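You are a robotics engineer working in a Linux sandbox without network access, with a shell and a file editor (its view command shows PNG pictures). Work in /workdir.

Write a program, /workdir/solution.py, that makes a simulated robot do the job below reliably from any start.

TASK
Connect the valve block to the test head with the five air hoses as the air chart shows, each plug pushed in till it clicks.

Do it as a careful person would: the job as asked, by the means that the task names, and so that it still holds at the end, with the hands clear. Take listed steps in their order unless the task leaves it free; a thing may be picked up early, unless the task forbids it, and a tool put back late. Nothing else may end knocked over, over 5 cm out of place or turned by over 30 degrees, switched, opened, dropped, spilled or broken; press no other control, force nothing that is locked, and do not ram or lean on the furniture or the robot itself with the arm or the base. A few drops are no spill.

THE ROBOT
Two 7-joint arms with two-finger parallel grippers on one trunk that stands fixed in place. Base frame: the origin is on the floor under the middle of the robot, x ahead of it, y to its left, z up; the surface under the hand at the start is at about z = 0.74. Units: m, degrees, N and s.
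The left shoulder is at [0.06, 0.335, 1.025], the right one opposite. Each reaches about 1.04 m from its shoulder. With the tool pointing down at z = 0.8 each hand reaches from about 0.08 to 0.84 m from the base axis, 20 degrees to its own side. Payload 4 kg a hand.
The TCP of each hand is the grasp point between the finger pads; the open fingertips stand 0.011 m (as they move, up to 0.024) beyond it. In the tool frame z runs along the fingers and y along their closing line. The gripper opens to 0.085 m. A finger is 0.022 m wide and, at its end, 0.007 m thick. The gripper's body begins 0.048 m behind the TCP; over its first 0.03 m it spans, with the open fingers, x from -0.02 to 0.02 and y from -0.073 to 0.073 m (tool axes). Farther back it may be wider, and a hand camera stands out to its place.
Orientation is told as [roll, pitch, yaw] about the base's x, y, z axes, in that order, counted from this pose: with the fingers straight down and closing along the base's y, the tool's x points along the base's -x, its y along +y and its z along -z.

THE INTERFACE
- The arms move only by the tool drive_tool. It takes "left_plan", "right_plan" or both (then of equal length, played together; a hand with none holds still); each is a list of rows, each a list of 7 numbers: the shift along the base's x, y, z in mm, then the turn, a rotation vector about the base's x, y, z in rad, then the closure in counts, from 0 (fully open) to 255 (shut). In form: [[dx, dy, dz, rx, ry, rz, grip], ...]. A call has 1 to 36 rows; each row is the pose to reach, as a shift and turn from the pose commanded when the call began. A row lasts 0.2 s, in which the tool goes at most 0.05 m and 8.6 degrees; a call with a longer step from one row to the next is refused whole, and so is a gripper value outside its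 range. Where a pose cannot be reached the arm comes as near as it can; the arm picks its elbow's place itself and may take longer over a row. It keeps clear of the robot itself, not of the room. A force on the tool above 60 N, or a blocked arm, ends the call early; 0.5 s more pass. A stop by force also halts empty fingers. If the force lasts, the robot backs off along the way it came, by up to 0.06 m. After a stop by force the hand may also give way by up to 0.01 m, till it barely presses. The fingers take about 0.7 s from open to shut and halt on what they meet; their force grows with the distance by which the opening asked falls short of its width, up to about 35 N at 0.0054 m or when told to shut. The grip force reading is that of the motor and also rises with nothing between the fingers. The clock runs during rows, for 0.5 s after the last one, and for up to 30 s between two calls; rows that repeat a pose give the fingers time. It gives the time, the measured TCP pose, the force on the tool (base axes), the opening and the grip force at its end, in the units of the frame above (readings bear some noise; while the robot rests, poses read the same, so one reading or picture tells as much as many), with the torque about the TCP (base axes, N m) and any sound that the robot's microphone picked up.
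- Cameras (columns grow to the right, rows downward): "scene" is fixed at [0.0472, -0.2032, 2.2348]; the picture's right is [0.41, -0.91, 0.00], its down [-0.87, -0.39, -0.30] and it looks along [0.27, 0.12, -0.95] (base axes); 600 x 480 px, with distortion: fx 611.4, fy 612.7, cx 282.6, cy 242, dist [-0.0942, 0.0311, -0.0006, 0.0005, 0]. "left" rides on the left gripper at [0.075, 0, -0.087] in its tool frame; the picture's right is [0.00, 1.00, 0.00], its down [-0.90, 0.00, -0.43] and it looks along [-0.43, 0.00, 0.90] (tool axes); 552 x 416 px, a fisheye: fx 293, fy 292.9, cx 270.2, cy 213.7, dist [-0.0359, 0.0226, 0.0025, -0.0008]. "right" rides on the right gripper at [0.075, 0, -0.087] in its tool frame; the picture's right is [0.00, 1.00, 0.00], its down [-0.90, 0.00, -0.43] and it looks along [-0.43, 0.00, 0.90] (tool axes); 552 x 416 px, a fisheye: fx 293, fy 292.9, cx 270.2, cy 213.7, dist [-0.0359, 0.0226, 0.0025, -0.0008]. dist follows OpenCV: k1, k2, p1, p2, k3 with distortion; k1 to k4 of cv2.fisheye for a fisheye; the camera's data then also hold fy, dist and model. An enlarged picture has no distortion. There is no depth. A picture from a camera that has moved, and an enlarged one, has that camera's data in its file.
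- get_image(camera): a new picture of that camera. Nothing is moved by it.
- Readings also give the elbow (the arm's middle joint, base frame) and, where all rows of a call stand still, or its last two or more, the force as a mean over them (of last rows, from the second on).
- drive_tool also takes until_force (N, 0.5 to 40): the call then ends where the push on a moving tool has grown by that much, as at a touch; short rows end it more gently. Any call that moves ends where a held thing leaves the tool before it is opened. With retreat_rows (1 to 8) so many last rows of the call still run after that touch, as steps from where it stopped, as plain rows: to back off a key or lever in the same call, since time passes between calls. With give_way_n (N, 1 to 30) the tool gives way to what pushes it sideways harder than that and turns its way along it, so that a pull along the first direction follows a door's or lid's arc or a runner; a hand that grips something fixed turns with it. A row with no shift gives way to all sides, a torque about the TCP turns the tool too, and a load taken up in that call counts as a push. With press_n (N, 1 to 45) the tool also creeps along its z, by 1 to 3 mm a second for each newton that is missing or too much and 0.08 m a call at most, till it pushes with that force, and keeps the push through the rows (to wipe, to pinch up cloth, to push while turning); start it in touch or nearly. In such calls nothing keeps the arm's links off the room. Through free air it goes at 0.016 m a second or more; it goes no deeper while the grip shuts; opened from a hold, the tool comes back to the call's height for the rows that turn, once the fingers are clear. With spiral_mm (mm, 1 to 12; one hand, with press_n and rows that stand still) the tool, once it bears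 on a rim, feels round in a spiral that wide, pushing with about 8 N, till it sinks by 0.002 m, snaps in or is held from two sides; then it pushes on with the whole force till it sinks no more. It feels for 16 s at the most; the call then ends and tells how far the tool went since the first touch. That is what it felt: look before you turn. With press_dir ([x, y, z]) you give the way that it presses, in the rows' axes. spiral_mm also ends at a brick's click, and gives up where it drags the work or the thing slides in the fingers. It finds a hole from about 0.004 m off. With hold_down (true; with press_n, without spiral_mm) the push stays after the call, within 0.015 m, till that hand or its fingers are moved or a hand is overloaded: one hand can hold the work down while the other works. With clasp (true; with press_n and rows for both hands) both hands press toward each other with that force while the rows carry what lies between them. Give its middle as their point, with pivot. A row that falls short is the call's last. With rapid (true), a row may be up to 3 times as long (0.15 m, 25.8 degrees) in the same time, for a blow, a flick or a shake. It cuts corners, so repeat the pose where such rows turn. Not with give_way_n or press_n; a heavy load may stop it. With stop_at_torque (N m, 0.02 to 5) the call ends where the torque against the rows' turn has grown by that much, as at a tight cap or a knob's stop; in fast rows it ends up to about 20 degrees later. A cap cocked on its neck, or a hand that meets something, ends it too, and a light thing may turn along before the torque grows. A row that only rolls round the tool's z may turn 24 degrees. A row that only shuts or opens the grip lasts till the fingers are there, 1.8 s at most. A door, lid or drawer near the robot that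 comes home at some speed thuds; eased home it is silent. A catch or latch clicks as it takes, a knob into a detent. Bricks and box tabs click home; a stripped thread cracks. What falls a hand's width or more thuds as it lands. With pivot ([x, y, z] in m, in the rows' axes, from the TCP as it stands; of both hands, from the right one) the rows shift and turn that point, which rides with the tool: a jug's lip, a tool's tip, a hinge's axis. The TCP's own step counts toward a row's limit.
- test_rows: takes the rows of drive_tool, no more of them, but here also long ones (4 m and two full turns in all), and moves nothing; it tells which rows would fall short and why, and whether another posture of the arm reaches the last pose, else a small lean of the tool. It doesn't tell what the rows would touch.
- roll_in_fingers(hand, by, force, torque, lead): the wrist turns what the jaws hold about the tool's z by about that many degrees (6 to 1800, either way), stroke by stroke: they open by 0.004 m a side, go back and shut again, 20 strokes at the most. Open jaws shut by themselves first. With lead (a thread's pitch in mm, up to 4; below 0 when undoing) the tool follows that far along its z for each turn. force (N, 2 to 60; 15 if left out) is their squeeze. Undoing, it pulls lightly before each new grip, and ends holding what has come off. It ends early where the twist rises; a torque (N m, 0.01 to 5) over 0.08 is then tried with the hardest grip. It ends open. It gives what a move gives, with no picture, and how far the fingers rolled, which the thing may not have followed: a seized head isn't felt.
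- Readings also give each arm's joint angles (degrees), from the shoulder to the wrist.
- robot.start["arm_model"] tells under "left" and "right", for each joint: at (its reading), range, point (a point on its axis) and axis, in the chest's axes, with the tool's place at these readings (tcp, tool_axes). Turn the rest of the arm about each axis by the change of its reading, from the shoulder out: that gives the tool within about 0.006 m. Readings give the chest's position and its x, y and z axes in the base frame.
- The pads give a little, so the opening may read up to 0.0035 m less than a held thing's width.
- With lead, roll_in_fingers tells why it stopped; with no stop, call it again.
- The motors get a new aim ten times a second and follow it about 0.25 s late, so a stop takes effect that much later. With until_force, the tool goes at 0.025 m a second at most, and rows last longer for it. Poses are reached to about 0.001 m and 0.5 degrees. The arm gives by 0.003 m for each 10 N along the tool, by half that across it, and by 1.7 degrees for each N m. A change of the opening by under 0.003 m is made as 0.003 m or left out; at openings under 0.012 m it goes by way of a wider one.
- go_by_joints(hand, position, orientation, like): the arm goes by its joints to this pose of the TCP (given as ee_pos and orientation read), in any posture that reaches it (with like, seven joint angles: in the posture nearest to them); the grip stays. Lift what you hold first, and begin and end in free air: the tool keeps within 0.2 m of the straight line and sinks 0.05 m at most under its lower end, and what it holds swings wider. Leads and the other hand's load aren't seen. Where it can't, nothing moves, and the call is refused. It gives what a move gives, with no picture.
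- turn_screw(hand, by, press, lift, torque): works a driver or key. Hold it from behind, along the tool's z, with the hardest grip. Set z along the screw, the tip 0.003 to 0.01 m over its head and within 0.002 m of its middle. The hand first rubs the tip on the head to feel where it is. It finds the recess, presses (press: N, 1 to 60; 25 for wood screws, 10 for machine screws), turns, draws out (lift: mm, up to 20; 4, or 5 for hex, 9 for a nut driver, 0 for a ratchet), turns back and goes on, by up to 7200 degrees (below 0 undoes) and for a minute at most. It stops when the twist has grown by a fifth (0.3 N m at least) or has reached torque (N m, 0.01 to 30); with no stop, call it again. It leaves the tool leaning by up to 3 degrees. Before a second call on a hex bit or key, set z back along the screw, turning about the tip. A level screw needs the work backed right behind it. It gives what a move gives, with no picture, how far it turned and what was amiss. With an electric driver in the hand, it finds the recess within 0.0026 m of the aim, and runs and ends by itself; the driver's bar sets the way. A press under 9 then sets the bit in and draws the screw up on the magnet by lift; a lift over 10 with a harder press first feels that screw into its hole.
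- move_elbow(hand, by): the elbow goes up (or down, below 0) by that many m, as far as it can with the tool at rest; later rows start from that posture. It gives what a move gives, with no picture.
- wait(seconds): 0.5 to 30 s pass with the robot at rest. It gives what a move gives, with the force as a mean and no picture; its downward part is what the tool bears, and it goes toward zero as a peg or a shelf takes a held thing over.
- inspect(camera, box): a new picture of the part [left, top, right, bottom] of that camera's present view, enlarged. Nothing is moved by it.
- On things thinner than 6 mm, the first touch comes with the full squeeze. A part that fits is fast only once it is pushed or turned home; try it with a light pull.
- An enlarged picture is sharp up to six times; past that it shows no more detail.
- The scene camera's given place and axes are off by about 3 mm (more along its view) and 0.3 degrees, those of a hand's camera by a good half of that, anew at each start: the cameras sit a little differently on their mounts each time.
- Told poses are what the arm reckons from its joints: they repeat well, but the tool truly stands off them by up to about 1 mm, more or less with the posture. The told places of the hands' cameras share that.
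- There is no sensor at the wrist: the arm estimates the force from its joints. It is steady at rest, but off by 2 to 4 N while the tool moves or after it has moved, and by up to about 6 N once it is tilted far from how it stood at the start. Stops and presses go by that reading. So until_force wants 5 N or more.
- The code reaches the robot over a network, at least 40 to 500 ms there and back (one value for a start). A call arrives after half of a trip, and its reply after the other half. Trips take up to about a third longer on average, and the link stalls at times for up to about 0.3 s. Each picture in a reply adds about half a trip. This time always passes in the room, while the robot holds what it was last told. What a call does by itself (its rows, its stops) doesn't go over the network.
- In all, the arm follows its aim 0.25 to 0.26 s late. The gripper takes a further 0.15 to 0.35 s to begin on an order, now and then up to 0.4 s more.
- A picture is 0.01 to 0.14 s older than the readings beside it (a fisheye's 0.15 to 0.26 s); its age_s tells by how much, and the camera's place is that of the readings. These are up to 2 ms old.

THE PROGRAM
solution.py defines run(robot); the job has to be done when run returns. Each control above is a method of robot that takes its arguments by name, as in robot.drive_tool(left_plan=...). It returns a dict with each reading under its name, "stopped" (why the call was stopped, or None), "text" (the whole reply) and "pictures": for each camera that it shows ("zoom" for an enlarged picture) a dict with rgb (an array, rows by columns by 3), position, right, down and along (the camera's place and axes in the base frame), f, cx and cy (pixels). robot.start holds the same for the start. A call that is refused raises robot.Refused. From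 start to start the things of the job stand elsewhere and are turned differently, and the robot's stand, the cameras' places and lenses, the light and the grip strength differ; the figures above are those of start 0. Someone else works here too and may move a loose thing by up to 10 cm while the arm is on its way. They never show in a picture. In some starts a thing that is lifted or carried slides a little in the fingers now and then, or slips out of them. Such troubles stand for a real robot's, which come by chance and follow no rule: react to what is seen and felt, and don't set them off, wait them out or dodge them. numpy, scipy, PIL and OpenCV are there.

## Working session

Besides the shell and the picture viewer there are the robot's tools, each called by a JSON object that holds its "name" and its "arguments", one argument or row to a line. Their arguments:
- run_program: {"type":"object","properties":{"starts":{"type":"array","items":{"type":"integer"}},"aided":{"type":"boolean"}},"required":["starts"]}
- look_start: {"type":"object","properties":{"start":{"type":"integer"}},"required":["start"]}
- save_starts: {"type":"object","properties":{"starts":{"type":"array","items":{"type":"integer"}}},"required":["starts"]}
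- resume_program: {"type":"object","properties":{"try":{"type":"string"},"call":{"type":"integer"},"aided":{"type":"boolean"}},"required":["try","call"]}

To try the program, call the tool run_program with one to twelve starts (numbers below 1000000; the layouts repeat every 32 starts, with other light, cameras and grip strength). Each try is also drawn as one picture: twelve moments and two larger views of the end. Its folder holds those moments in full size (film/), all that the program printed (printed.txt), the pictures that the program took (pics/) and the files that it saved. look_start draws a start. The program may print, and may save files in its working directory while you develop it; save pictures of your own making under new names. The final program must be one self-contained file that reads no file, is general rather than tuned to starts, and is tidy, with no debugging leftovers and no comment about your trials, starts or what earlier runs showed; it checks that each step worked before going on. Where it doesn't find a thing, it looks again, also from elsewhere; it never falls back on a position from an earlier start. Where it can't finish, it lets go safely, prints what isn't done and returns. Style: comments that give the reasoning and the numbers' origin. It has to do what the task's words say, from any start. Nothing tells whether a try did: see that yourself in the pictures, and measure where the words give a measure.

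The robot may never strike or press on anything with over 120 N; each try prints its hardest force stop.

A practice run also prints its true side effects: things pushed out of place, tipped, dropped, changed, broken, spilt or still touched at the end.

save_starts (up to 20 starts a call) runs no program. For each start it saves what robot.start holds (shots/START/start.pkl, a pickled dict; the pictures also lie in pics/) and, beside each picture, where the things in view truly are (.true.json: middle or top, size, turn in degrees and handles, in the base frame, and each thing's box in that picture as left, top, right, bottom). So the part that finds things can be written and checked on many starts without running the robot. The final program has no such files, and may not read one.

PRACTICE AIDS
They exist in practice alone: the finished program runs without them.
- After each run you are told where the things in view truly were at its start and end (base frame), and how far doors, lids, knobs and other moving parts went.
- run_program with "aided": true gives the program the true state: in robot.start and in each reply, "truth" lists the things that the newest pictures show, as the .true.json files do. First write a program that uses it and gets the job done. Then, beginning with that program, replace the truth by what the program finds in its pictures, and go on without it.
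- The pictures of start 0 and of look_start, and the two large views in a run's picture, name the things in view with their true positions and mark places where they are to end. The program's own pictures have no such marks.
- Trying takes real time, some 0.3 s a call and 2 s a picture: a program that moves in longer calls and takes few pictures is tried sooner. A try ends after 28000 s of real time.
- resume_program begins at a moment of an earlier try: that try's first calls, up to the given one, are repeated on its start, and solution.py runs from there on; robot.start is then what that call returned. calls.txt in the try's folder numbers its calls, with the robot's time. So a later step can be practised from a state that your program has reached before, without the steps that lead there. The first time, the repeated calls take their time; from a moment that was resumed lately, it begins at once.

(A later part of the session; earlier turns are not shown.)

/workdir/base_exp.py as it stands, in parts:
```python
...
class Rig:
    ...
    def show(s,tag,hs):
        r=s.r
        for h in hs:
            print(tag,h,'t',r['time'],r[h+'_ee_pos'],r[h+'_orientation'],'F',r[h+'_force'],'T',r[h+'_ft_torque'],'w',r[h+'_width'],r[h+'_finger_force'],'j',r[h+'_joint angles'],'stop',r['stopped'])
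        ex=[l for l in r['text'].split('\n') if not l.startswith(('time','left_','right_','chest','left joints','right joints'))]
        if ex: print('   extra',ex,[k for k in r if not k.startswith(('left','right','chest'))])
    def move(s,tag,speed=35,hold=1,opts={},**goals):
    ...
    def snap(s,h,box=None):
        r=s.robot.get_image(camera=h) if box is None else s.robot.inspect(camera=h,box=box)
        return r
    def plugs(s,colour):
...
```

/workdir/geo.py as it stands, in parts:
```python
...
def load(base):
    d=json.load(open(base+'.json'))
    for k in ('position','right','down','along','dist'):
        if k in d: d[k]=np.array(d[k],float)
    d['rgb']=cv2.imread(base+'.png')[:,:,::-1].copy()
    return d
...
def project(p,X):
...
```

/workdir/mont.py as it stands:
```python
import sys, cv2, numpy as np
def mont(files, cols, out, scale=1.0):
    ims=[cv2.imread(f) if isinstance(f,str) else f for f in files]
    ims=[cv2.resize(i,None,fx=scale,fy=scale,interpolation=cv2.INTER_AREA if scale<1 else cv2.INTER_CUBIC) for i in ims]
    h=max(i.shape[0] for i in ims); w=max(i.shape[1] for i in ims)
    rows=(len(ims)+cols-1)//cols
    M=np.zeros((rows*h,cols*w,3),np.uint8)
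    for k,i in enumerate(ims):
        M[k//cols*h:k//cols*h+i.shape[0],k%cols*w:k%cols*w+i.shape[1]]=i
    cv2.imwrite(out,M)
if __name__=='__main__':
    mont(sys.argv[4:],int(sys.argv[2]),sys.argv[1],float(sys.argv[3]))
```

```bash
cd /workdir; cut -c1-125 runs/006_start0/printed.txt | head -44|paste - - | sed 's/   truth//' | cut -c1-175; python3 mont.py view/a.png 3 0.8 $(ls runs/006_start0/pics/*.png | tail -n 5)
```

```text
 [([0.515, 0.045, 0.791], -87.0, 92), ([0.52, -0.252, 0.792], -90.0, 90)]	step left t 48.4 [0.5089, 0.0447, 0.8113] [0.2, 1.7, -0.1] F [-5.1, 1.1, 1.0] T [-0.14, -0.07, -0.01]
 [([0.515, 0.045, 0.791], -87.0, 92), ([0.52, -0.252, 0.792], -90.0, 90)]	step left t 49.5 [0.509, 0.0446, 0.8113] [0.3, 1.9, -0.2] F [-8.8, 2.1, 2.4] T [-0.12, -0.02, 0.02] w
 [([0.515, 0.045, 0.791], -88.0, 92), ([0.52, -0.252, 0.792], -90.0, 90)]	step left t 50.7 [0.5091, 0.0446, 0.8113] [0.4, 2.1, -0.2] F [-13.0, 3.6, 5.4] T [-0.13, 0.01, 0.06] 
 [([0.515, 0.045, 0.791], -87.0, 92), ([0.52, -0.252, 0.792], -90.0, 90)]	step left t 51.8 [0.5092, 0.0446, 0.8113] [0.5, 2.4, -0.2] F [-16.8, 4.0, 6.5] T [-0.06, 0.02, 0.07] 
 [([0.515, 0.045, 0.791], -87.0, 92), ([0.52, -0.252, 0.792], -90.0, 90)]	step left t 53.0 [0.5093, 0.0446, 0.8113] [0.5, 2.5, -0.3] F [-17.9, 3.8, 6.8] T [-0.06, 0.05, 0.07] 
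 [([0.515, 0.045, 0.791], -87.0, 92), ([0.52, -0.252, 0.792], -90.0, 90)]	step left t 54.2 [0.5095, 0.0447, 0.8115] [0.6, 2.8, -0.3] F [-21.5, 4.4, 7.5] T [-0.03, 0.1, 0.06] w
 [([0.515, 0.045, 0.791], -86.0, 93), ([0.52, -0.252, 0.792], -90.0, 90)]	step left t 55.3 [0.5098, 0.0446, 0.8114] [0.7, 3.1, -0.3] F [-25.2, 5.8, 8.1] T [-0.09, 0.18, 0.07] 
 [([0.515, 0.044, 0.791], -85.0, 93), ([0.52, -0.252, 0.792], -90.0, 90)]	step left t 56.5 [0.51, 0.0446, 0.8114] [0.7, 3.3, -0.4] F [-26.2, 5.5, 7.0] T [-0.09, 0.19, 0.06] w 
 [([0.515, 0.044, 0.791], -85.0, 94), ([0.52, -0.252, 0.792], -90.0, 90)]	step left t 57.6 [0.5114, 0.0441, 0.811] [0.7, 3.4, -0.5] F [-27.0, 5.5, 6.8] T [-0.1, 0.28, 0.01] w 
 [([0.515, 0.044, 0.791], -84.0, 94), ([0.52, -0.252, 0.792], -90.0, 90)]	step left t 58.8 [0.5124, 0.0442, 0.8105] [0.7, 3.5, -0.5] F [-28.3, 5.4, 5.8] T [-0.04, 0.29, 0.01] 
 [([0.516, 0.044, 0.791], -84.0, 94), ([0.52, -0.252, 0.792], -90.0, 90)]	step left t 59.9 [0.5132, 0.0445, 0.8105] [0.7, 3.7, -0.6] F [-31.0, 5.6, 8.5] T [-0.02, 0.32, 0.01] 
 [([0.516, 0.044, 0.791], -84.0, 94), ([0.52, -0.252, 0.792], -90.0, 90)]	step left t 61.1 [0.5149, 0.0444, 0.8101] [0.8, 3.8, -0.6] F [-31.4, 5.5, 8.5] T [0.07, 0.28, 0.03] w
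 [([0.516, 0.044, 0.791], -84.0, 94), ([0.52, -0.252, 0.792], -90.0, 90)]	step left t 62.2 [0.5172, 0.0443, 0.8096] [0.8, 3.8, -0.6] F [-31.0, 5.1, 6.5] T [0.11, 0.32, -0.02] 
 [([0.516, 0.044, 0.791], -84.0, 93), ([0.52, -0.252, 0.792], -90.0, 90)]	step left t 63.4 [0.5199, 0.0443, 0.8091] [0.7, 3.4, -0.3] F [-29.9, 5.5, 6.7] T [-0.04, 0.11, 0.12] 
 [([0.517, 0.044, 0.791], -86.0, 92), ([0.52, -0.252, 0.792], -90.0, 90)]	back left t 64.6 [0.5199, 0.0443, 0.8091] [0.6, 3.2, -0.3] F [-25.5, 4.7, 4.4] T [-0.04, 0.1, 0.1] w 
 [([0.517, 0.044, 0.791], -86.0, 92), ([0.52, -0.252, 0.792], -90.0, 90)]	back left t 65.8 [0.5198, 0.0443, 0.8091] [0.6, 2.9, -0.2] F [-20.7, 4.3, 2.9] T [-0.04, 0.08, 0.06] 
 [([0.517, 0.044, 0.791], -86.0, 92), ([0.52, -0.252, 0.792], -90.0, 90)]	back left t 66.9 [0.5197, 0.0443, 0.809] [0.4, 2.7, -0.2] F [-15.5, 1.7, 1.0] T [-0.09, 0.04, 0.02] w
 [([0.517, 0.044, 0.791], -86.0, 93), ([0.52, -0.252, 0.792], -90.0, 90)]	back left t 68.1 [0.5196, 0.0443, 0.809] [0.3, 2.4, -0.2] F [-10.1, 0.9, -0.6] T [-0.13, 0.0, -0.04] 
 [([0.517, 0.044, 0.791], -85.0, 93), ([0.52, -0.252, 0.792], -90.0, 90)]	back left t 69.2 [0.5195, 0.0444, 0.809] [0.2, 2.0, -0.1] F [-5.6, 0.6, -2.1] T [-0.12, -0.04, -0.09]
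 [([0.517, 0.044, 0.791], -85.0, 93), ([0.52, -0.252, 0.792], -90.0, 90)]	back left t 70.4 [0.5194, 0.0444, 0.809] [0.1, 1.8, -0.1] F [-2.2, -0.7, -4.8] T [-0.16, -0.02, -0.1]
 [([0.517, 0.044, 0.791], -86.0, 93), ([0.52, -0.252, 0.792], -90.0, 90)]	back left t 71.6 [0.5193, 0.0444, 0.809] [0.1, 1.4, -0.1] F [3.3, -2.3, -6.7] T [-0.12, -0.11, -0.12]
 [([0.517, 0.044, 0.791], -86.0, 92), ([0.52, -0.252, 0.792], -90.0, 90)]	back left t 72.7 [0.519, 0.0446, 0.8094] [-0.1, 1.0, -0.1] F [8.9, -3.1, -7.7] T [-0.23, -0.13, -0.17
```

View /workdir/view/a.png

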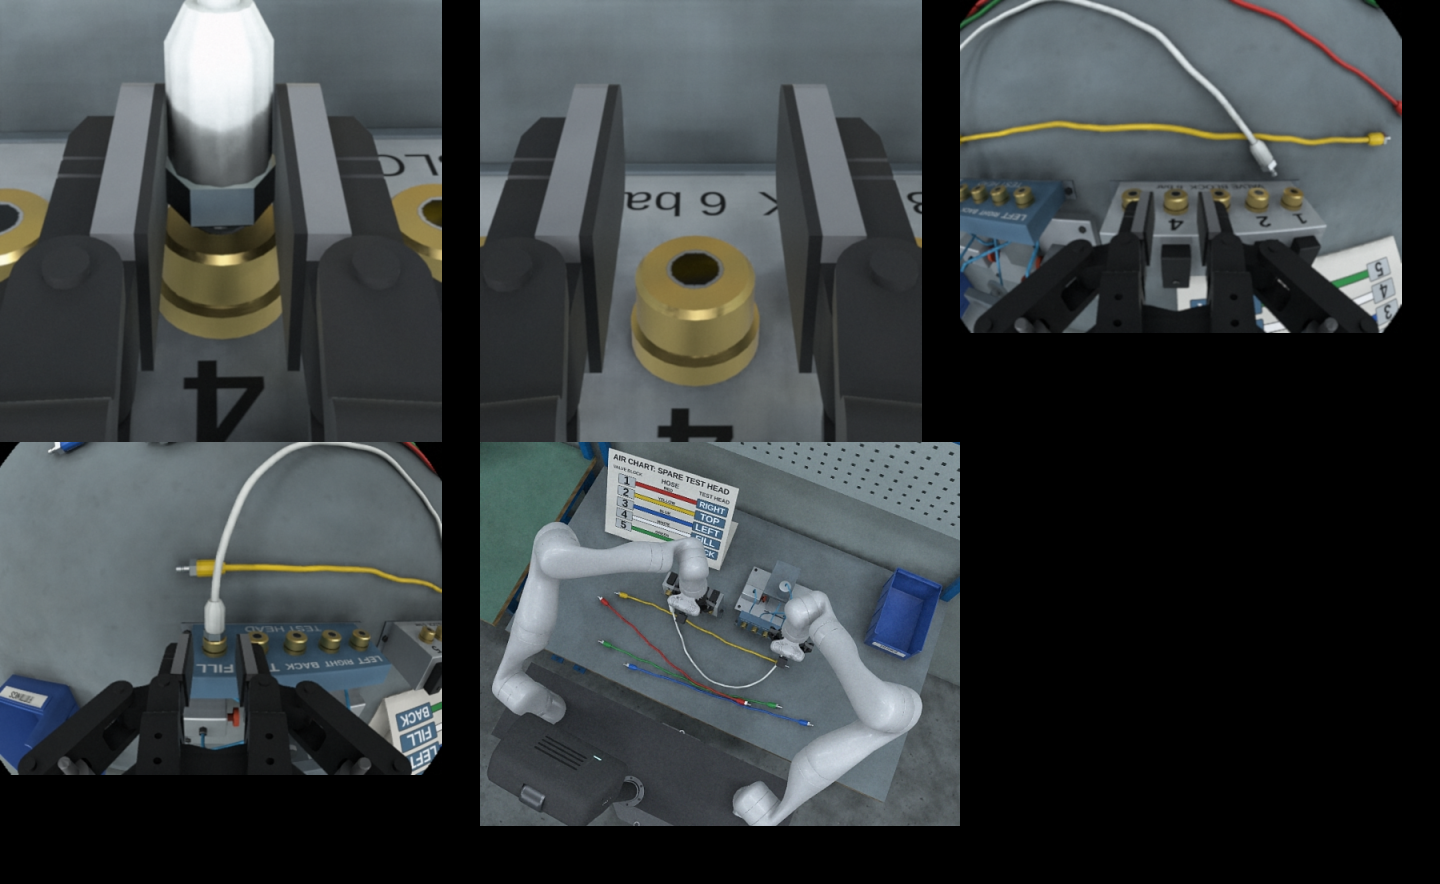

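```bash
cd /workdir; cat > exp1.py <<'E'
def run(robot):
    g=Rig(robot)
    (cl,dl),(cr,dr)=g.plugs('yellow')
    yl,yr=np.degrees(np.arctan2(dl[1],dl[0])),np.degrees(np.arctan2(dr[1],dr[0]))
    gl,gr=cl-dl*0.0095,cr-dr*0.0095
    Z=lambda p,z:[p[0],p[1],z]
    def tr(r):
        print('   truth',[(t['centre'],t['yaw'],t['tilt']) for t in r.get('truth',[]) if t['name']=='yellow hose plug'])
    g.move('above',left=(Z(gl,0.86),[0,0,yl],185),right=(Z(gr,0.86),[0,0,yr],185))
    g.move('w',left=(Z(gl,0.80),[0,0,yl],185),right=(Z(gr,0.80),[0,0,yr],185))
    B=[200,210,340,350]
    g.move('up',speed=15,left=(Z(gl,0.7655),[0,0,yl],None),right=(Z(gr,0.7655),[0,0,yr],None))
    g.move('shut',left=(None,None,255),right=(None,None,255))
    g.snap('left',B);g.snap('right',B);tr(g.snap('scene'))
    g.move('lift',left=(Z(gl-[0.02,0.02,0],0.85),[0,0,yl],None),right=(Z(gr+[-0.02,0.02,0],0.85),[0,0,yr],None))
    g.snap('scene')
    g.move('carry',speed=25,left=([0.46,0.116,0.84],[0,0,0],None),right=([0.46,-0.2175,0.84],[0,0,0],None))
    g.move('pre',speed=25,left=([0.49,0.116,0.8095],[0,0,0],None),right=([0.49,-0.2175,0.8095],[0,0,0],None))
    g.snap('left',B);g.snap('right',B);tr(g.snap('scene'))
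    for h,y in (('left',0.116),('right',-0.2175)):
        for dy,dz in [(0,0),(1,0),(2,0),(3,0),(-1,0),(-2,0),(-3,0),(0,1),(0,2),(0,3),(0,-1),(0,-2),(0,-3)]:
            p=[0.494,y+dy/1000,0.8095+dz/1000]
            g.move('pre',**{h:(p,[0,0,0],None)});g.move('pre',**{h:(p,[0,0,0],None)})
            g.r=robot.drive_tool(**{h+'_plan':[[k*2.0,0,0,0,0,0,255] for k in (1,2,3,4,5,6,6,6)]}); g.show('PUSH %d %d'%(dy,dz),[h]); tr(g.r)
            g.r=robot.drive_tool(**{h+'_plan':[[-k*4.0,0,0,0,0,0,255] for k in (1,2,3,3)]})
E
cat base_exp.py exp1.py > solution.py
```

```text
(no output)
```

{"name": "run_program", "arguments": {
  "starts": [0],
  "aided": true
}}

```text
start 0: the program ran to its end; ended at 156 s after 119 calls; force stops 0; side effects: ah yellow a is still touched; ah yellow b is still touched; picture: runs/007_start0/film.png
truly, at the start (base frame, m): blue air hose middle [0.312, -0.117, 0.744]; blue hose plug middle [0.282, 0.167, 0.748], turned -174.0 degrees; blue hose plug middle [0.343, -0.4, 0.748], turned 6.0 degrees; red air hose middle [0.388, 0.078, 0.744]; red hose plug middle [0.441, 0.358, 0.748], turned 169.0 degrees; red hose plug middle [0.334, -0.202, 0.749], turned -11.0 degrees; green air hose middle [0.332, -0.01, 0.744]; green hose plug middle [0.313, 0.274, 0.748], turned -176.0 degrees; green hose plug middle [0.351, -0.294, 0.748], turned 4.0 degrees; yellow air hose middle [0.487, 0.019, 0.744]; yellow hose plug middle [0.484, 0.303, 0.748], turned -173.0 degrees; yellow hose plug middle [0.483, -0.265, 0.748], turned 1.0 degrees; white air hose middle [0.479, -0.084, 0.746]; white hose plug middle [0.431, 0.197, 0.749], turned 15.0 degrees; white hose plug middle [0.503, -0.367, 0.749], turned 178.0 degrees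; air chart middle [0.78, 0.261, 0.873], turned -86.0 degrees
truly, at the end (base frame, m): blue air hose middle [0.312, -0.117, 0.744]; blue hose plug middle [0.282, 0.167, 0.748], turned -174.0 degrees; blue hose plug middle [0.343, -0.4, 0.748], turned 6.0 degrees; red air hose middle [0.389, 0.081, 0.744]; red hose plug middle [0.439, 0.362, 0.748], turned 170.0 degrees; red hose plug middle [0.335, -0.198, 0.748], turned -13.0 degrees; green air hose middle [0.333, -0.01, 0.744]; green hose plug middle [0.313, 0.274, 0.748], turned -177.0 degrees; green hose plug middle [0.351, -0.294, 0.748], turned 3.0 degrees; yellow air hose middle [0.444, -0.04, 0.759]; yellow hose plug middle [0.505, 0.116, 0.79], turned 90.0 degrees; yellow hose plug middle [0.505, -0.217, 0.785], turned 90.0 degrees; white air hose middle [0.497, -0.088, 0.745]; white hose plug middle [0.517, 0.189, 0.748], turned 163.0 degrees; white hose plug middle [0.567, -0.358, 0.748], turned 25.0 degrees; air chart middle [0.78, 0.261, 0.873], turned -86.0 degrees
504, 0.116, 0.79], 90.0, 91), ([0.507, -0.217, 0.79], 90.0, 90)]
pre right t 134.8 [0.4934, -0.2169, 0.8123] [0.0, 0.0, 0.0] F [0.6, -1.6, -1.1] T [0.0, 0.09, -0.04] w 0.016 35.0 j [-17.2, 48.4, -51.6, 103.1, 47.3, 52.9, 124.1] stop None
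pre right t 135.8 [0.4946, -0.2176, 0.8122] [0.0, 0.0, 0.0] F [1.0, -0.8, -0.4] T [-0.1, 0.12, -0.05] w 0.016 35.2 j [-17.3, 48.6, -51.6, 102.9, 47.3, 53.1, 124.3] stop None
PUSH 0 3 right t 137.9 [0.5035, -0.216, 0.8134] [0.1, 0.2, 0.1] F [-5.5, 1.3, 2.4] T [-0.23, 0.04, -0.11] w 0.016 34.7 j [-17.0, 49.4, -51.7, 100.8, 46.9, 54.3, 125.5] stop None
   truth [([0.505, 0.116, 0.79], 90.0, 91), ([0.514, -0.216, 0.792], 90.0, 90)]
pre right t 140.3 [0.4938, -0.2175, 0.8076] [0.0, 0.0, 0.0] F [1.9, -1.0, 0.5] T [-0.17, 0.43, -0.2] w 0.016 34.5 j [-17.0, 48.8, -51.1, 103.3, 47.8, 52.4, 123.8] stop None
pre right t 141.2 [0.4936, -0.2176, 0.809] [0.0, 0.0, 0.0] F [1.8, -0.2, 0.2] T [-0.24, 0.46, -0.22] w 0.016 35.0 j [-17.1, 48.7, -51.2, 103.3, 47.6, 52.5, 123.9] stop None
PUSH 0 -1 right t 143.4 [0.4971, -0.2178, 0.809] [-0.2, 1.0, 0.1] F [-15.6, -2.5, 4.7] T [-0.03, 0.32, -0.27] w 0.016 34.5 j [-16.9, 49.7, -51.4, 101.3, 46.8, 54.4, 125.4] stop None
   truth [([0.504, 0.116, 0.79], 90.0, 91), ([0.507, -0.217, 0.787], 90.0, 90)]
pre right t 145.7 [0.4943, -0.2173, 0.808] [0.0, 0.0, 0.0] F [1.2, -1.0, -0.6] T [-0.16, 0.16, -0.14] w 0.016 34.2 j [-17.0, 48.8, -51.1, 103.2, 47.7, 52.4, 124.0] stop None
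pre right t 146.7 [0.494, -0.2176, 0.8068] [0.0, 0.0, 0.0] F [0.8, -0.5, -0.4] T [-0.3, 0.13, -0.17] w 0.016 34.7 j [-16.9, 48.9, -51.0, 103.2, 47.8, 52.3, 123.9] stop None
PUSH 0 -2 right t 148.8 [0.4973, -0.2176, 0.8071] [-0.2, 1.0, 0.0] F [-14.3, -2.3, 5.7] T [-0.28, 0.35, -0.18] w 0.016 35.3 j [-16.7, 49.7, -51.1, 101.5, 47.0, 54.0, 125.1] stop None
   truth [([0.504, 0.116, 0.79], 90.0, 91), ([0.507, -0.217, 0.785], 90.0, 90)]
pre right t 151.1 [0.4939, -0.2174, 0.8063] [0.0, 0.0, 0.0] F [1.9, -1.0, -0.3] T [-0.16, 0.46, -0.21] w 0.016 34.8 j [-16.9, 48.9, -50.9, 103.3, 47.8, 52.1, 123.8] stop None
pre right t 152.1 [0.4939, -0.2174, 0.8063] [0.0, 0.0, 0.0] F [2.0, -0.9, -0.6] T [-0.17, 0.47, -0.2] w 0.016 34.5 j [-16.9, 48.9, -50.9, 103.3, 47.8, 52.1, 123.8] stop None
PUSH 0 -3 right t 154.2 [0.4972, -0.2174, 0.8065] [-0.2, 1.0, 0.0] F [-14.3, -2.6, 5.5] T [-0.23, 0.44, -0.29] w 0.016 34.7 j [-16.6, 49.8, -51.0, 101.5, 47.0, 53.9, 125.1] stop None
   truth [([0.504, 0.116, 0.79], 90.0, 91), ([0.507, -0.217, 0.785], 90.0, 90)]
```

```bash
cd /workdir; grep -A1 -E "^PUSH|^shut" runs/007_start0/printed.txt | grep -v '^--' | sed 's/ T \[.*w 0/ w 0/; s/ j \[.*//' | paste - - | cut -c1-200;  python3 mont.py view/a.png 4 0.8 $(ls runs/007_start0/pics/*.png | tail -n 7)
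```

```text
shut left t 7.5 [0.4853, 0.2932, 0.765] [-0.3, -0.1, 97.0] F [3.3, 1.7, 2.1] w 0.016 34.4	shut right t 7.5 [0.4839, -0.256, 0.7695] [0.1, 0.2, -88.8] F [1.5, -0.4, 6.8] w 0.016 35.1
   truth [([0.484, 0.303, 0.748], -173.0, 90), ([0.485, -0.265, 0.748], 2.0, 90)]	PUSH 0 0 left t 18.4 [0.5012, 0.1162, 0.8092] [0.3, 0.7, -0.1] F [-9.9, 2.6, 1.5] w 0.016 34.6
   truth [([0.511, 0.116, 0.792], 90.0, 89), ([0.5, -0.217, 0.788], 90.0, 90)]	PUSH 1 0 left t 23.9 [0.5031, 0.1165, 0.8092] [-0.2, 0.3, -0.1] F [-5.7, 2.0, 3.4] w 0.016 35.0
   truth [([0.514, 0.116, 0.792], 90.0, 90), ([0.5, -0.217, 0.788], 90.0, 90)]	PUSH 2 0 left t 29.3 [0.503, 0.1166, 0.8089] [0.0, 0.4, -0.1] F [-4.6, 0.4, 0.4] w 0.0156 34.9
   truth [([0.513, 0.116, 0.792], 90.0, 90), ([0.5, -0.217, 0.788], 90.0, 90)]	PUSH 3 0 left t 34.7 [0.4969, 0.1194, 0.809] [0.4, 1.0, -0.4] F [-15.6, 2.0, 5.6] w 0.0156 34.9
   truth [([0.507, 0.119, 0.792], 90.0, 89), ([0.499, -0.217, 0.788], 90.0, 90)]	PUSH -1 0 left t 40.1 [0.5031, 0.1165, 0.8087] [0.3, 0.1, -0.2] F [-4.9, 5.3, 3.4] w 0.0156 34.5
   truth [([0.513, 0.116, 0.792], 90.0, 90), ([0.5, -0.217, 0.788], 90.0, 90)]	PUSH -2 0 left t 45.5 [0.4969, 0.1128, 0.8095] [-0.3, 0.8, -0.2] F [-11.5, 2.7, 3.3] w 0.0156 35.3
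   truth [([0.507, 0.112, 0.792], 90.0, 90), ([0.5, -0.217, 0.788], 90.0, 90)]	PUSH -3 0 left t 50.9 [0.4968, 0.1122, 0.8093] [0.5, 0.7, -0.2] F [-14.4, 2.3, 4.5] w 0.0156 34.6
   truth [([0.507, 0.112, 0.792], 90.0, 90), ([0.5, -0.217, 0.788], 90.0, 90)]	PUSH 0 1 left t 56.4 [0.5013, 0.1165, 0.8091] [-0.3, 0.7, -0.1] F [-8.6, 2.6, 0.9] w 0.0156 35.1
   truth [([0.511, 0.116, 0.792], 90.0, 90), ([0.5, -0.217, 0.788], 90.0, 90)]	PUSH 0 2 left t 61.8 [0.4971, 0.1164, 0.8117] [-0.1, 0.9, -0.3] F [-13.7, 3.8, 6.0] w 0.0156 35.2
   truth [([0.507, 0.116, 0.795], 90.0, 89), ([0.5, -0.217, 0.788], 90.0, 90)]	PUSH 0 3 left t 67.3 [0.4971, 0.1158, 0.8128] [0.2, 0.9, -0.1] F [-13.8, 3.4, 3.6] w 0.0156 34.4
   truth [([0.507, 0.115, 0.796], 90.0, 90), ([0.5, -0.217, 0.788], 90.0, 90)]	PUSH 0 -1 left t 72.7 [0.5012, 0.1163, 0.8089] [0.1, 0.4, -0.1] F [-7.9, 1.9, 2.6] w 0.0156 34.7
   truth [([0.511, 0.116, 0.792], 90.0, 90), ([0.5, -0.217, 0.788], 90.0, 90)]	PUSH 0 -2 left t 78.1 [0.498, 0.1158, 0.8082] [0.5, 0.6, -0.3] F [-12.8, 2.6, 6.7] w 0.0156 34.9
   truth [([0.508, 0.116, 0.791], 90.0, 90), ([0.5, -0.217, 0.788], 90.0, 90)]	PUSH 0 -3 left t 83.7 [0.4969, 0.115, 0.8056] [0.3, 0.9, -0.2] F [-14.8, 2.3, 3.7] w 0.0156 34.9
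   truth [([0.507, 0.115, 0.789], 90.0, 90), ([0.5, -0.217, 0.788], 90.0, 90)]	PUSH 0 0 right t 89.1 [0.497, -0.2169, 0.8092] [-0.4, 0.6, 0.1] F [-14.8, -2.1, 3.8] w 0.016 34.5
   truth [([0.504, 0.116, 0.79], 90.0, 91), ([0.507, -0.217, 0.787], 90.0, 90)]	PUSH 1 0 right t 94.6 [0.4972, -0.2161, 0.8092] [-0.3, 0.9, 0.1] F [-15.4, -1.8, 4.9] w 0.016 34.9
   truth [([0.504, 0.116, 0.79], 90.0, 91), ([0.507, -0.216, 0.788], 90.0, 90)]	PUSH 2 0 right t 100.0 [0.4974, -0.2156, 0.8096] [-0.2, 1.1, 0.1] F [-13.8, -0.9, 3.3] w 0.016 35.1
   truth [([0.504, 0.116, 0.79], 90.0, 91), ([0.507, -0.216, 0.788], 90.0, 89)]	PUSH 3 0 right t 105.4 [0.4974, -0.2143, 0.8101] [-0.2, 1.0, 0.2] F [-15.8, -2.0, 4.3] w 0.016 34.3
   truth [([0.504, 0.116, 0.79], 90.0, 91), ([0.507, -0.214, 0.789], 90.0, 89)]	PUSH -1 0 right t 110.8 [0.4973, -0.2181, 0.8095] [-0.2, 1.0, 0.0] F [-14.7, -2.3, 4.1] w 0.016 35.2
   truth [([0.504, 0.116, 0.79], 90.0, 91), ([0.507, -0.218, 0.788], 90.0, 89)]	PUSH -2 0 right t 116.2 [0.4971, -0.2198, 0.8094] [-0.1, 1.0, 0.1] F [-16.4, -2.1, 3.9] w 0.016 34.7
   truth [([0.504, 0.116, 0.79], 90.0, 91), ([0.507, -0.219, 0.788], 90.0, 90)]	PUSH -3 0 right t 121.7 [0.4974, -0.2204, 0.8101] [-0.2, 1.1, 0.1] F [-16.5, -2.6, 5.5] w 0.016 35.1
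   truth [([0.504, 0.116, 0.79], 90.0, 91), ([0.507, -0.22, 0.788], 90.0, 90)]	PUSH 0 1 right t 127.1 [0.4973, -0.2169, 0.8109] [-0.2, 1.1, 0.1] F [-15.0, -0.1, 3.8] w 0.016 34.8
   truth [([0.504, 0.116, 0.79], 90.0, 91), ([0.507, -0.217, 0.789], 90.0, 90)]	PUSH 0 2 right t 132.5 [0.4972, -0.2177, 0.8117] [-0.2, 1.0, 0.0] F [-14.0, -1.4, 3.0] w 0.016 34.8
   truth [([0.504, 0.116, 0.79], 90.0, 91), ([0.507, -0.217, 0.79], 90.0, 90)]	PUSH 0 3 right t 137.9 [0.5035, -0.216, 0.8134] [0.1, 0.2, 0.1] F [-5.5, 1.3, 2.4] w 0.016 34.7
   truth [([0.505, 0.116, 0.79], 90.0, 91), ([0.514, -0.216, 0.792], 90.0, 90)]	PUSH 0 -1 right t 143.4 [0.4971, -0.2178, 0.809] [-0.2, 1.0, 0.1] F [-15.6, -2.5, 4.7] w 0.016 34.5
   truth [([0.504, 0.116, 0.79], 90.0, 91), ([0.507, -0.217, 0.787], 90.0, 90)]	PUSH 0 -2 right t 148.8 [0.4973, -0.2176, 0.8071] [-0.2, 1.0, 0.0] F [-14.3, -2.3, 5.7] w 0.016 35.3
   truth [([0.504, 0.116, 0.79], 90.0, 91), ([0.507, -0.217, 0.785], 90.0, 90)]	PUSH 0 -3 right t 154.2 [0.4972, -0.2174, 0.8065] [-0.2, 1.0, 0.0] F [-14.3, -2.6, 5.5] w 0.016 34.7
   truth [([0.504, 0.116, 0.79], 90.0, 91), ([0.507, -0.217, 0.785], 90.0, 90)]	
```

View /workdir/view/a.png

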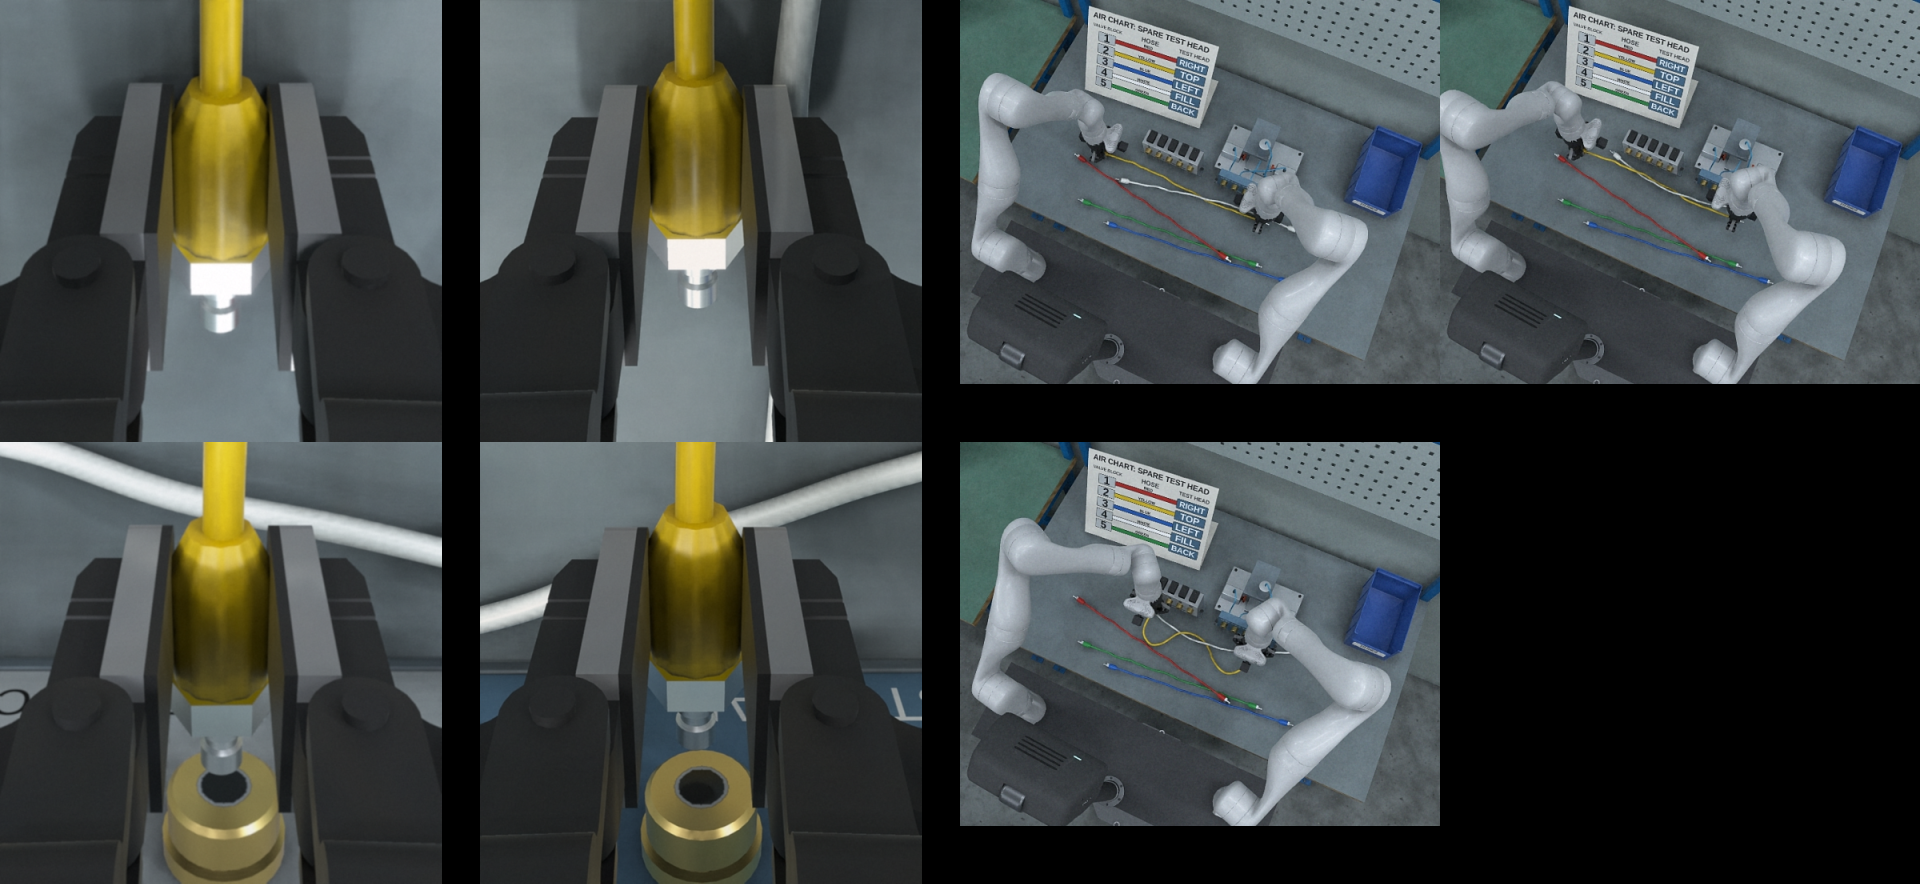

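```bash
cd /workdir; sed -n 1,18p runs/007_start0/calls.txt | tr '\n' ';'; cat > exp2.py <<'E'
def run(robot):
    g=Rig(robot); g.grip={'left':255,'right':255}
    g.r=robot.wait(seconds=0.5)
    B=[200,210,340,350]
    def tr(r):
        print('   truth',[(t['centre'],t['yaw'],t['tilt']) for t in r.get('truth',[]) if t['name']=='yellow hose plug'])
    tr(g.snap('scene'))
    h='left'; p=[0.494,0.1165,0.8090]
    g.move('pre',**{h:(p,[0,0,0],None)});g.move('pre',**{h:(p,[0,0,0],None)})
    g.r=robot.drive_tool(left_plan=[[k*2.0,0,0,0,0,0,255] for k in (1,2,3,4,5,6,6,6)]); g.show('PUSH',[h]); tr(g.r)
    for k in range(14):
        g.r=robot.drive_tool(left_plan=[[2,0,0,0,0,0,255]]*3); g.show('step',['left']); tr(g.r)
        if abs(g.r['left_force'][0])>40 or 'heard' in g.r: break
    g.snap('left',B)
    for k in range(12):
        g.r=robot.drive_tool(left_plan=[[-3,0,0,0,0,0,255]]*3); g.show('back',['left']); tr(g.r)
        if g.r['left_force'][0]>12: break
    g.r=robot.drive_tool(left_plan=[[8,0,0,0,0,0,255]]*3); g.show('back',['left']); tr(g.r)
    h='right'; p=[0.494,-0.2165+0.002,0.8135-0.002]
    g.move('pre',**{h:(p,[0,0,0],None)});g.move('pre',**{h:(p,[0,0,0],None)})
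    g.r=robot.drive_tool(right_plan=[[0,0,0,0,0,0,255]]*3,press_n=25,press_dir=[1,0,0],spiral_mm=5,pivot=[0.03,0,-0.021]); g.show('spiral',['right']); tr(g.r)
    g.snap('right',B)
E
cat base_exp.py exp2.py > solution.py
```

```text
1 0.1 s get_image;2 3.6 s drive_tool;3 4.8 s drive_tool;4 6.2 s drive_tool;5 7.5 s drive_tool;6 7.6 s inspect;7 7.7 s inspect;8 7.8 s get_image;9 9.2 s drive_tool;10 9.2 s get_image;11 12.8 s drive_tool;12 14.0 s drive_tool;13 14.0 s inspect;14 14.1 s inspect;15 14.2 s get_image;16 15.3 s drive_tool;17 16.3 s drive_tool;18 18.4 s drive_tool;
```

{"name": "resume_program", "arguments": {
  "try": "runs/007_start0",
  "call": 12,
  "aided": true
}}

```text
start 0: the program ran to its end; ended at 49 s after 29 calls; force stops 0; side effects: ah yellow a is still touched; ah yellow b is still touched; picture: runs/008_start0/film.png
truly, at the start (base frame, m): blue air hose middle [0.312, -0.117, 0.744]; blue hose plug middle [0.282, 0.167, 0.748], turned -174.0 degrees; blue hose plug middle [0.343, -0.4, 0.748], turned 6.0 degrees; red air hose middle [0.388, 0.078, 0.744]; red hose plug middle [0.441, 0.358, 0.748], turned 169.0 degrees; red hose plug middle [0.334, -0.202, 0.749], turned -11.0 degrees; green air hose middle [0.332, -0.01, 0.744]; green hose plug middle [0.313, 0.274, 0.748], turned -176.0 degrees; green hose plug middle [0.351, -0.294, 0.748], turned 4.0 degrees; yellow air hose middle [0.487, 0.019, 0.744]; yellow hose plug middle [0.484, 0.303, 0.748], turned -173.0 degrees; yellow hose plug middle [0.483, -0.265, 0.748], turned 1.0 degrees; white air hose middle [0.479, -0.084, 0.746]; white hose plug middle [0.431, 0.197, 0.749], turned 15.0 degrees; white hose plug middle [0.503, -0.367, 0.749], turned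 178.0 degrees; air chart middle [0.78, 0.261, 0.873], turned -86.0 degrees
truly, at the end (base frame, m): blue air hose middle [0.312, -0.117, 0.744]; blue hose plug middle [0.282, 0.167, 0.748], turned -174.0 degrees; blue hose plug middle [0.343, -0.4, 0.748], turned 6.0 degrees; red air hose middle [0.389, 0.081, 0.744]; red hose plug middle [0.439, 0.362, 0.748], turned 170.0 degrees; red hose plug middle [0.335, -0.198, 0.748], turned -13.0 degrees; green air hose middle [0.333, -0.01, 0.744]; green hose plug middle [0.313, 0.274, 0.748], turned -177.0 degrees; green hose plug middle [0.351, -0.294, 0.748], turned 3.0 degrees; yellow air hose middle [0.446, -0.041, 0.761]; yellow hose plug middle [0.5, 0.117, 0.792], turned 90.0 degrees; yellow hose plug middle [0.52, -0.216, 0.792], turned 90.0 degrees; white air hose middle [0.497, -0.088, 0.745]; white hose plug middle [0.517, 0.189, 0.748], turned 163.0 degrees; white hose plug middle [0.567, -0.358, 0.748], turned 25.0 degrees; air chart middle [0.78, 0.261, 0.873], turned -86.0 degrees
1.3, 2.0, -0.9] T [-0.19, 0.05, 0.04] w 0.0156 34.6 j [8.4, 43.6, -28.4, 96.3, 26.8, 47.1, 131.1] stop None
   truth [([0.504, 0.116, 0.793], 90.0, 90), ([0.5, -0.217, 0.788], 90.0, 90)]
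back left t 36.6 [0.4906, 0.1163, 0.8094] [0.2, 0.0, 0.1] F [1.3, 1.4, -1.0] T [-0.12, 0.09, 0.04] w 0.0156 34.9 j [8.5, 43.4, -28.4, 96.9, 26.8, 46.8, 130.8] stop None
   truth [([0.501, 0.116, 0.792], 90.0, 90), ([0.5, -0.217, 0.788], 90.0, 90)]
back left t 37.8 [0.4876, 0.1163, 0.809] [0.2, 0.0, 0.1] F [2.1, 1.3, -0.1] T [-0.1, 0.19, 0.08] w 0.0156 34.8 j [8.6, 43.2, -28.4, 97.5, 26.9, 46.4, 130.5] stop None
   truth [([0.498, 0.116, 0.792], 90.0, 90), ([0.5, -0.217, 0.788], 90.0, 90)]
back left t 38.9 [0.4846, 0.1164, 0.8094] [0.2, 0.0, 0.0] F [2.1, 0.5, 1.1] T [0.0, 0.16, 0.1] w 0.0156 34.3 j [8.7, 42.9, -28.4, 98.0, 26.9, 46.1, 130.2] stop None
   truth [([0.495, 0.116, 0.792], 90.0, 90), ([0.5, -0.217, 0.788], 90.0, 90)]
back left t 40.1 [0.4814, 0.1164, 0.8093] [0.2, 0.0, 0.1] F [1.7, 1.6, 0.6] T [-0.07, 0.16, 0.12] w 0.0156 35.1 j [8.8, 42.6, -28.4, 98.6, 26.9, 45.8, 129.9] stop None
   truth [([0.492, 0.116, 0.792], 90.0, 90), ([0.5, -0.217, 0.788], 90.0, 90)]
back left t 41.2 [0.4895, 0.1166, 0.8094] [0.2, 0.1, 0.1] F [0.2, 1.2, -1.2] T [-0.2, -0.13, 0.1] w 0.0156 35.0 j [8.5, 43.3, -28.5, 97.1, 26.9, 46.7, 130.7] stop None
   truth [([0.5, 0.116, 0.792], 90.0, 90), ([0.5, -0.217, 0.788], 90.0, 90)]
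pre right t 42.2 [0.4942, -0.2146, 0.8118] [0.1, 0.2, 0.0] F [0.7, -0.1, -0.4] T [-0.22, 0.24, -0.08] w 0.016 34.4 j [-17.3, 49.0, -52.3, 102.7, 47.7, 53.5, 123.7] stop None
pre right t 43.1 [0.494, -0.2147, 0.8119] [-0.4, 0.0, 0.0] F [1.5, -0.8, 0.2] T [-0.15, 0.32, -0.09] w 0.016 35.2 j [-16.8, 48.8, -52.0, 102.8, 48.0, 53.5, 123.2] stop None
spiral right t 49.1 [0.5103, -0.2161, 0.8133] [-0.4, 1.5, 0.0] F [-0.1, 0.1, -0.8] T [-0.3, 0.16, -0.12] w 0.016 34.3 j [-16.5, 50.7, -52.1, 98.0, 46.4, 57.2, 126.7] stop stopped in row 3 (right hand): it sank and bears again, or is held from two sides; the commanded pose is now the measured one
   extra ['the right tool went since the first touch: [0.0125, -0.0005, 0.001]', 'heard: snap', 'stopped in row 3 (right hand): it sank and bears again, or is held from two sides; the commanded pose is now the measured one'] ['stopped', 'text', 'time', 'the right tool went since the first touch', 'heard', 'stopped in row 3 (right hand)', 'truth', 'pictures']
   truth [([0.5, 0.117, 0.792], 90.0, 90), ([0.52, -0.216, 0.792], 90.0, 90)]
```

```bash
cd /workdir; grep -v -E "^   extra" runs/008_start0/printed.txt | sed 's/ j \[.*//' | sed -n 4,40p| paste - - | cut -c1-175; grep extra runs/008_start0/printed.txt | cut -c1-100
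```

```text
PUSH left t 19.2 [0.5029, 0.1162, 0.8091] [0.2, 0.3, 0.0] F [-5.8, 1.0, 3.4] T [-0.09, -0.14, -0.01] w 0.016 35.2	   truth [([0.513, 0.116, 0.792], 90.0, 90), ([0.5, -0.217, 0
step left t 20.4 [0.5034, 0.1162, 0.8092] [0.3, 0.4, 0.0] F [-8.5, 2.3, 3.8] T [-0.18, -0.17, 0.01] w 0.016 34.9	   truth [([0.514, 0.116, 0.792], 90.0, 90), ([0.5, -0.217, 0.
step left t 21.5 [0.504, 0.1161, 0.8094] [0.3, 0.6, -0.1] F [-11.1, 1.5, 4.7] T [-0.2, -0.15, -0.01] w 0.016 34.4	   truth [([0.514, 0.116, 0.792], 90.0, 89), ([0.5, -0.217, 0
step left t 22.7 [0.5045, 0.1161, 0.8094] [0.4, 0.8, -0.1] F [-13.5, 1.8, 5.5] T [-0.14, -0.18, 0.03] w 0.016 34.5	   truth [([0.515, 0.116, 0.792], 90.0, 89), ([0.5, -0.217, 
step left t 23.8 [0.505, 0.1162, 0.8094] [0.5, 0.9, 0.0] F [-15.7, 2.5, 6.6] T [-0.09, -0.14, 0.06] w 0.016 34.8	   truth [([0.515, 0.116, 0.792], 90.0, 89), ([0.499, -0.217, 
step left t 25.0 [0.5055, 0.1162, 0.8095] [0.4, 1.1, -0.1] F [-18.1, 2.5, 7.6] T [-0.13, -0.06, 0.07] w 0.016 35.1	   truth [([0.516, 0.116, 0.792], 90.0, 89), ([0.499, -0.217
step left t 26.1 [0.5099, 0.1163, 0.8089] [0.4, 0.8, -0.1] F [-13.9, 3.4, 3.3] T [-0.22, 0.01, 0.05] w 0.0156 34.7	   truth [([0.52, 0.116, 0.792], 90.0, 90), ([0.5, -0.217, 0
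back left t 27.4 [0.5099, 0.1164, 0.8088] [0.3, 0.6, -0.1] F [-9.7, 2.3, 2.4] T [-0.22, -0.02, 0.02] w 0.0156 34.5	   truth [([0.52, 0.116, 0.792], 90.0, 90), ([0.5, -0.217, 0
back left t 28.5 [0.5098, 0.1164, 0.8087] [0.2, 0.3, 0.0] F [-4.2, 2.0, 0.8] T [-0.24, -0.03, -0.01] w 0.0156 35.1	   truth [([0.52, 0.116, 0.792], 90.0, 90), ([0.5, -0.217, 0
back left t 29.7 [0.5097, 0.1164, 0.8085] [0.1, 0.0, 0.0] F [2.4, 0.4, -1.7] T [-0.27, -0.05, -0.04] w 0.0156 35.2	   truth [([0.52, 0.116, 0.792], 90.0, 90), ([0.5, -0.217, 0
back left t 30.8 [0.5096, 0.1165, 0.8085] [0.0, -0.2, 0.0] F [6.6, -0.6, -5.0] T [-0.27, -0.07, -0.07] w 0.0156 35.3	   truth [([0.52, 0.116, 0.792], 90.0, 91), ([0.5, -0.217,
back left t 32.0 [0.5088, 0.1164, 0.8086] [-0.1, -0.4, 0.1] F [10.6, -0.2, -6.7] T [-0.33, -0.11, -0.1] w 0.0156 35.0	   truth [([0.519, 0.116, 0.792], 90.0, 91), ([0.5, -0.21
back left t 33.1 [0.5057, 0.1165, 0.8086] [-0.1, -0.3, 0.0] F [11.5, -1.3, -5.9] T [-0.18, 0.02, -0.13] w 0.0156 35.0	   truth [([0.516, 0.116, 0.792], 90.0, 91), ([0.5, -0.21
back left t 34.3 [0.4969, 0.1172, 0.8089] [0.2, 0.0, 0.1] F [1.9, 1.5, 0.1] T [-0.06, 0.07, 0.01] w 0.0156 34.9	   truth [([0.507, 0.117, 0.792], 90.0, 90), ([0.5, -0.217, 0.7
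back left t 35.5 [0.4943, 0.1169, 0.8093] [0.2, 0.0, 0.1] F [1.3, 2.0, -0.9] T [-0.19, 0.05, 0.04] w 0.0156 34.6	   truth [([0.504, 0.116, 0.793], 90.0, 90), ([0.5, -0.217, 0.
back left t 36.6 [0.4906, 0.1163, 0.8094] [0.2, 0.0, 0.1] F [1.3, 1.4, -1.0] T [-0.12, 0.09, 0.04] w 0.0156 34.9	   truth [([0.501, 0.116, 0.792], 90.0, 90), ([0.5, -0.217, 0.
back left t 37.8 [0.4876, 0.1163, 0.809] [0.2, 0.0, 0.1] F [2.1, 1.3, -0.1] T [-0.1, 0.19, 0.08] w 0.0156 34.8	   truth [([0.498, 0.116, 0.792], 90.0, 90), ([0.5, -0.217, 0.78
back left t 38.9 [0.4846, 0.1164, 0.8094] [0.2, 0.0, 0.0] F [2.1, 0.5, 1.1] T [0.0, 0.16, 0.1] w 0.0156 34.3	   truth [([0.495, 0.116, 0.792], 90.0, 90), ([0.5, -0.217, 0.788]
back left t 40.1 [0.4814, 0.1164, 0.8093] [0.2, 0.0, 0.1] F [1.7, 1.6, 0.6] T [-0.07, 0.16, 0.12] w 0.0156 35.1	
   extra ['heard: snap'] ['stopped', 'text', 'time', 'heard', 'truth', 'pictures']
   extra ['heard: pop'] ['stopped', 'text', 'time', 'heard', 'truth', 'pictures']
   extra ['the right tool went since the first touch: [0.0125, -0.0005, 0.001]', 'heard: snap', 'sto
```

```bash
cd /workdir; cat > t1.py <<'E'
from geo import *
from mont import mont
def ortho(p,z,x0,x1,y0,y1,res):
    X,Y=np.meshgrid(np.arange(x1,x0,-res),np.arange(y1,y0,-res),indexing='ij')
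    uv=project(p,np.stack([X,Y,np.full_like(X,z)],-1)).astype(np.float32)
    return cv2.remap(p['rgb'],uv[...,0],uv[...,1],cv2.INTER_LINEAR)
ims=[]
for s in range(20):
    L,R=[ortho(load(f'shots/{s}/pics/000_{c}'),0.745,0.18,0.78,-0.66,0.6,0.0022) for c in ('left','right')]
    w=L.shape[1]//2; L[:,w:]=R[:,w:]; cv2.putText(L,str(s),(5,260),0,0.8,(255,255,0),2); ims.append(L[:,:,::-1])
mont(ims[:18],3,'view/a.png')
E
python3 t1.py
```

```text
(no output)
```

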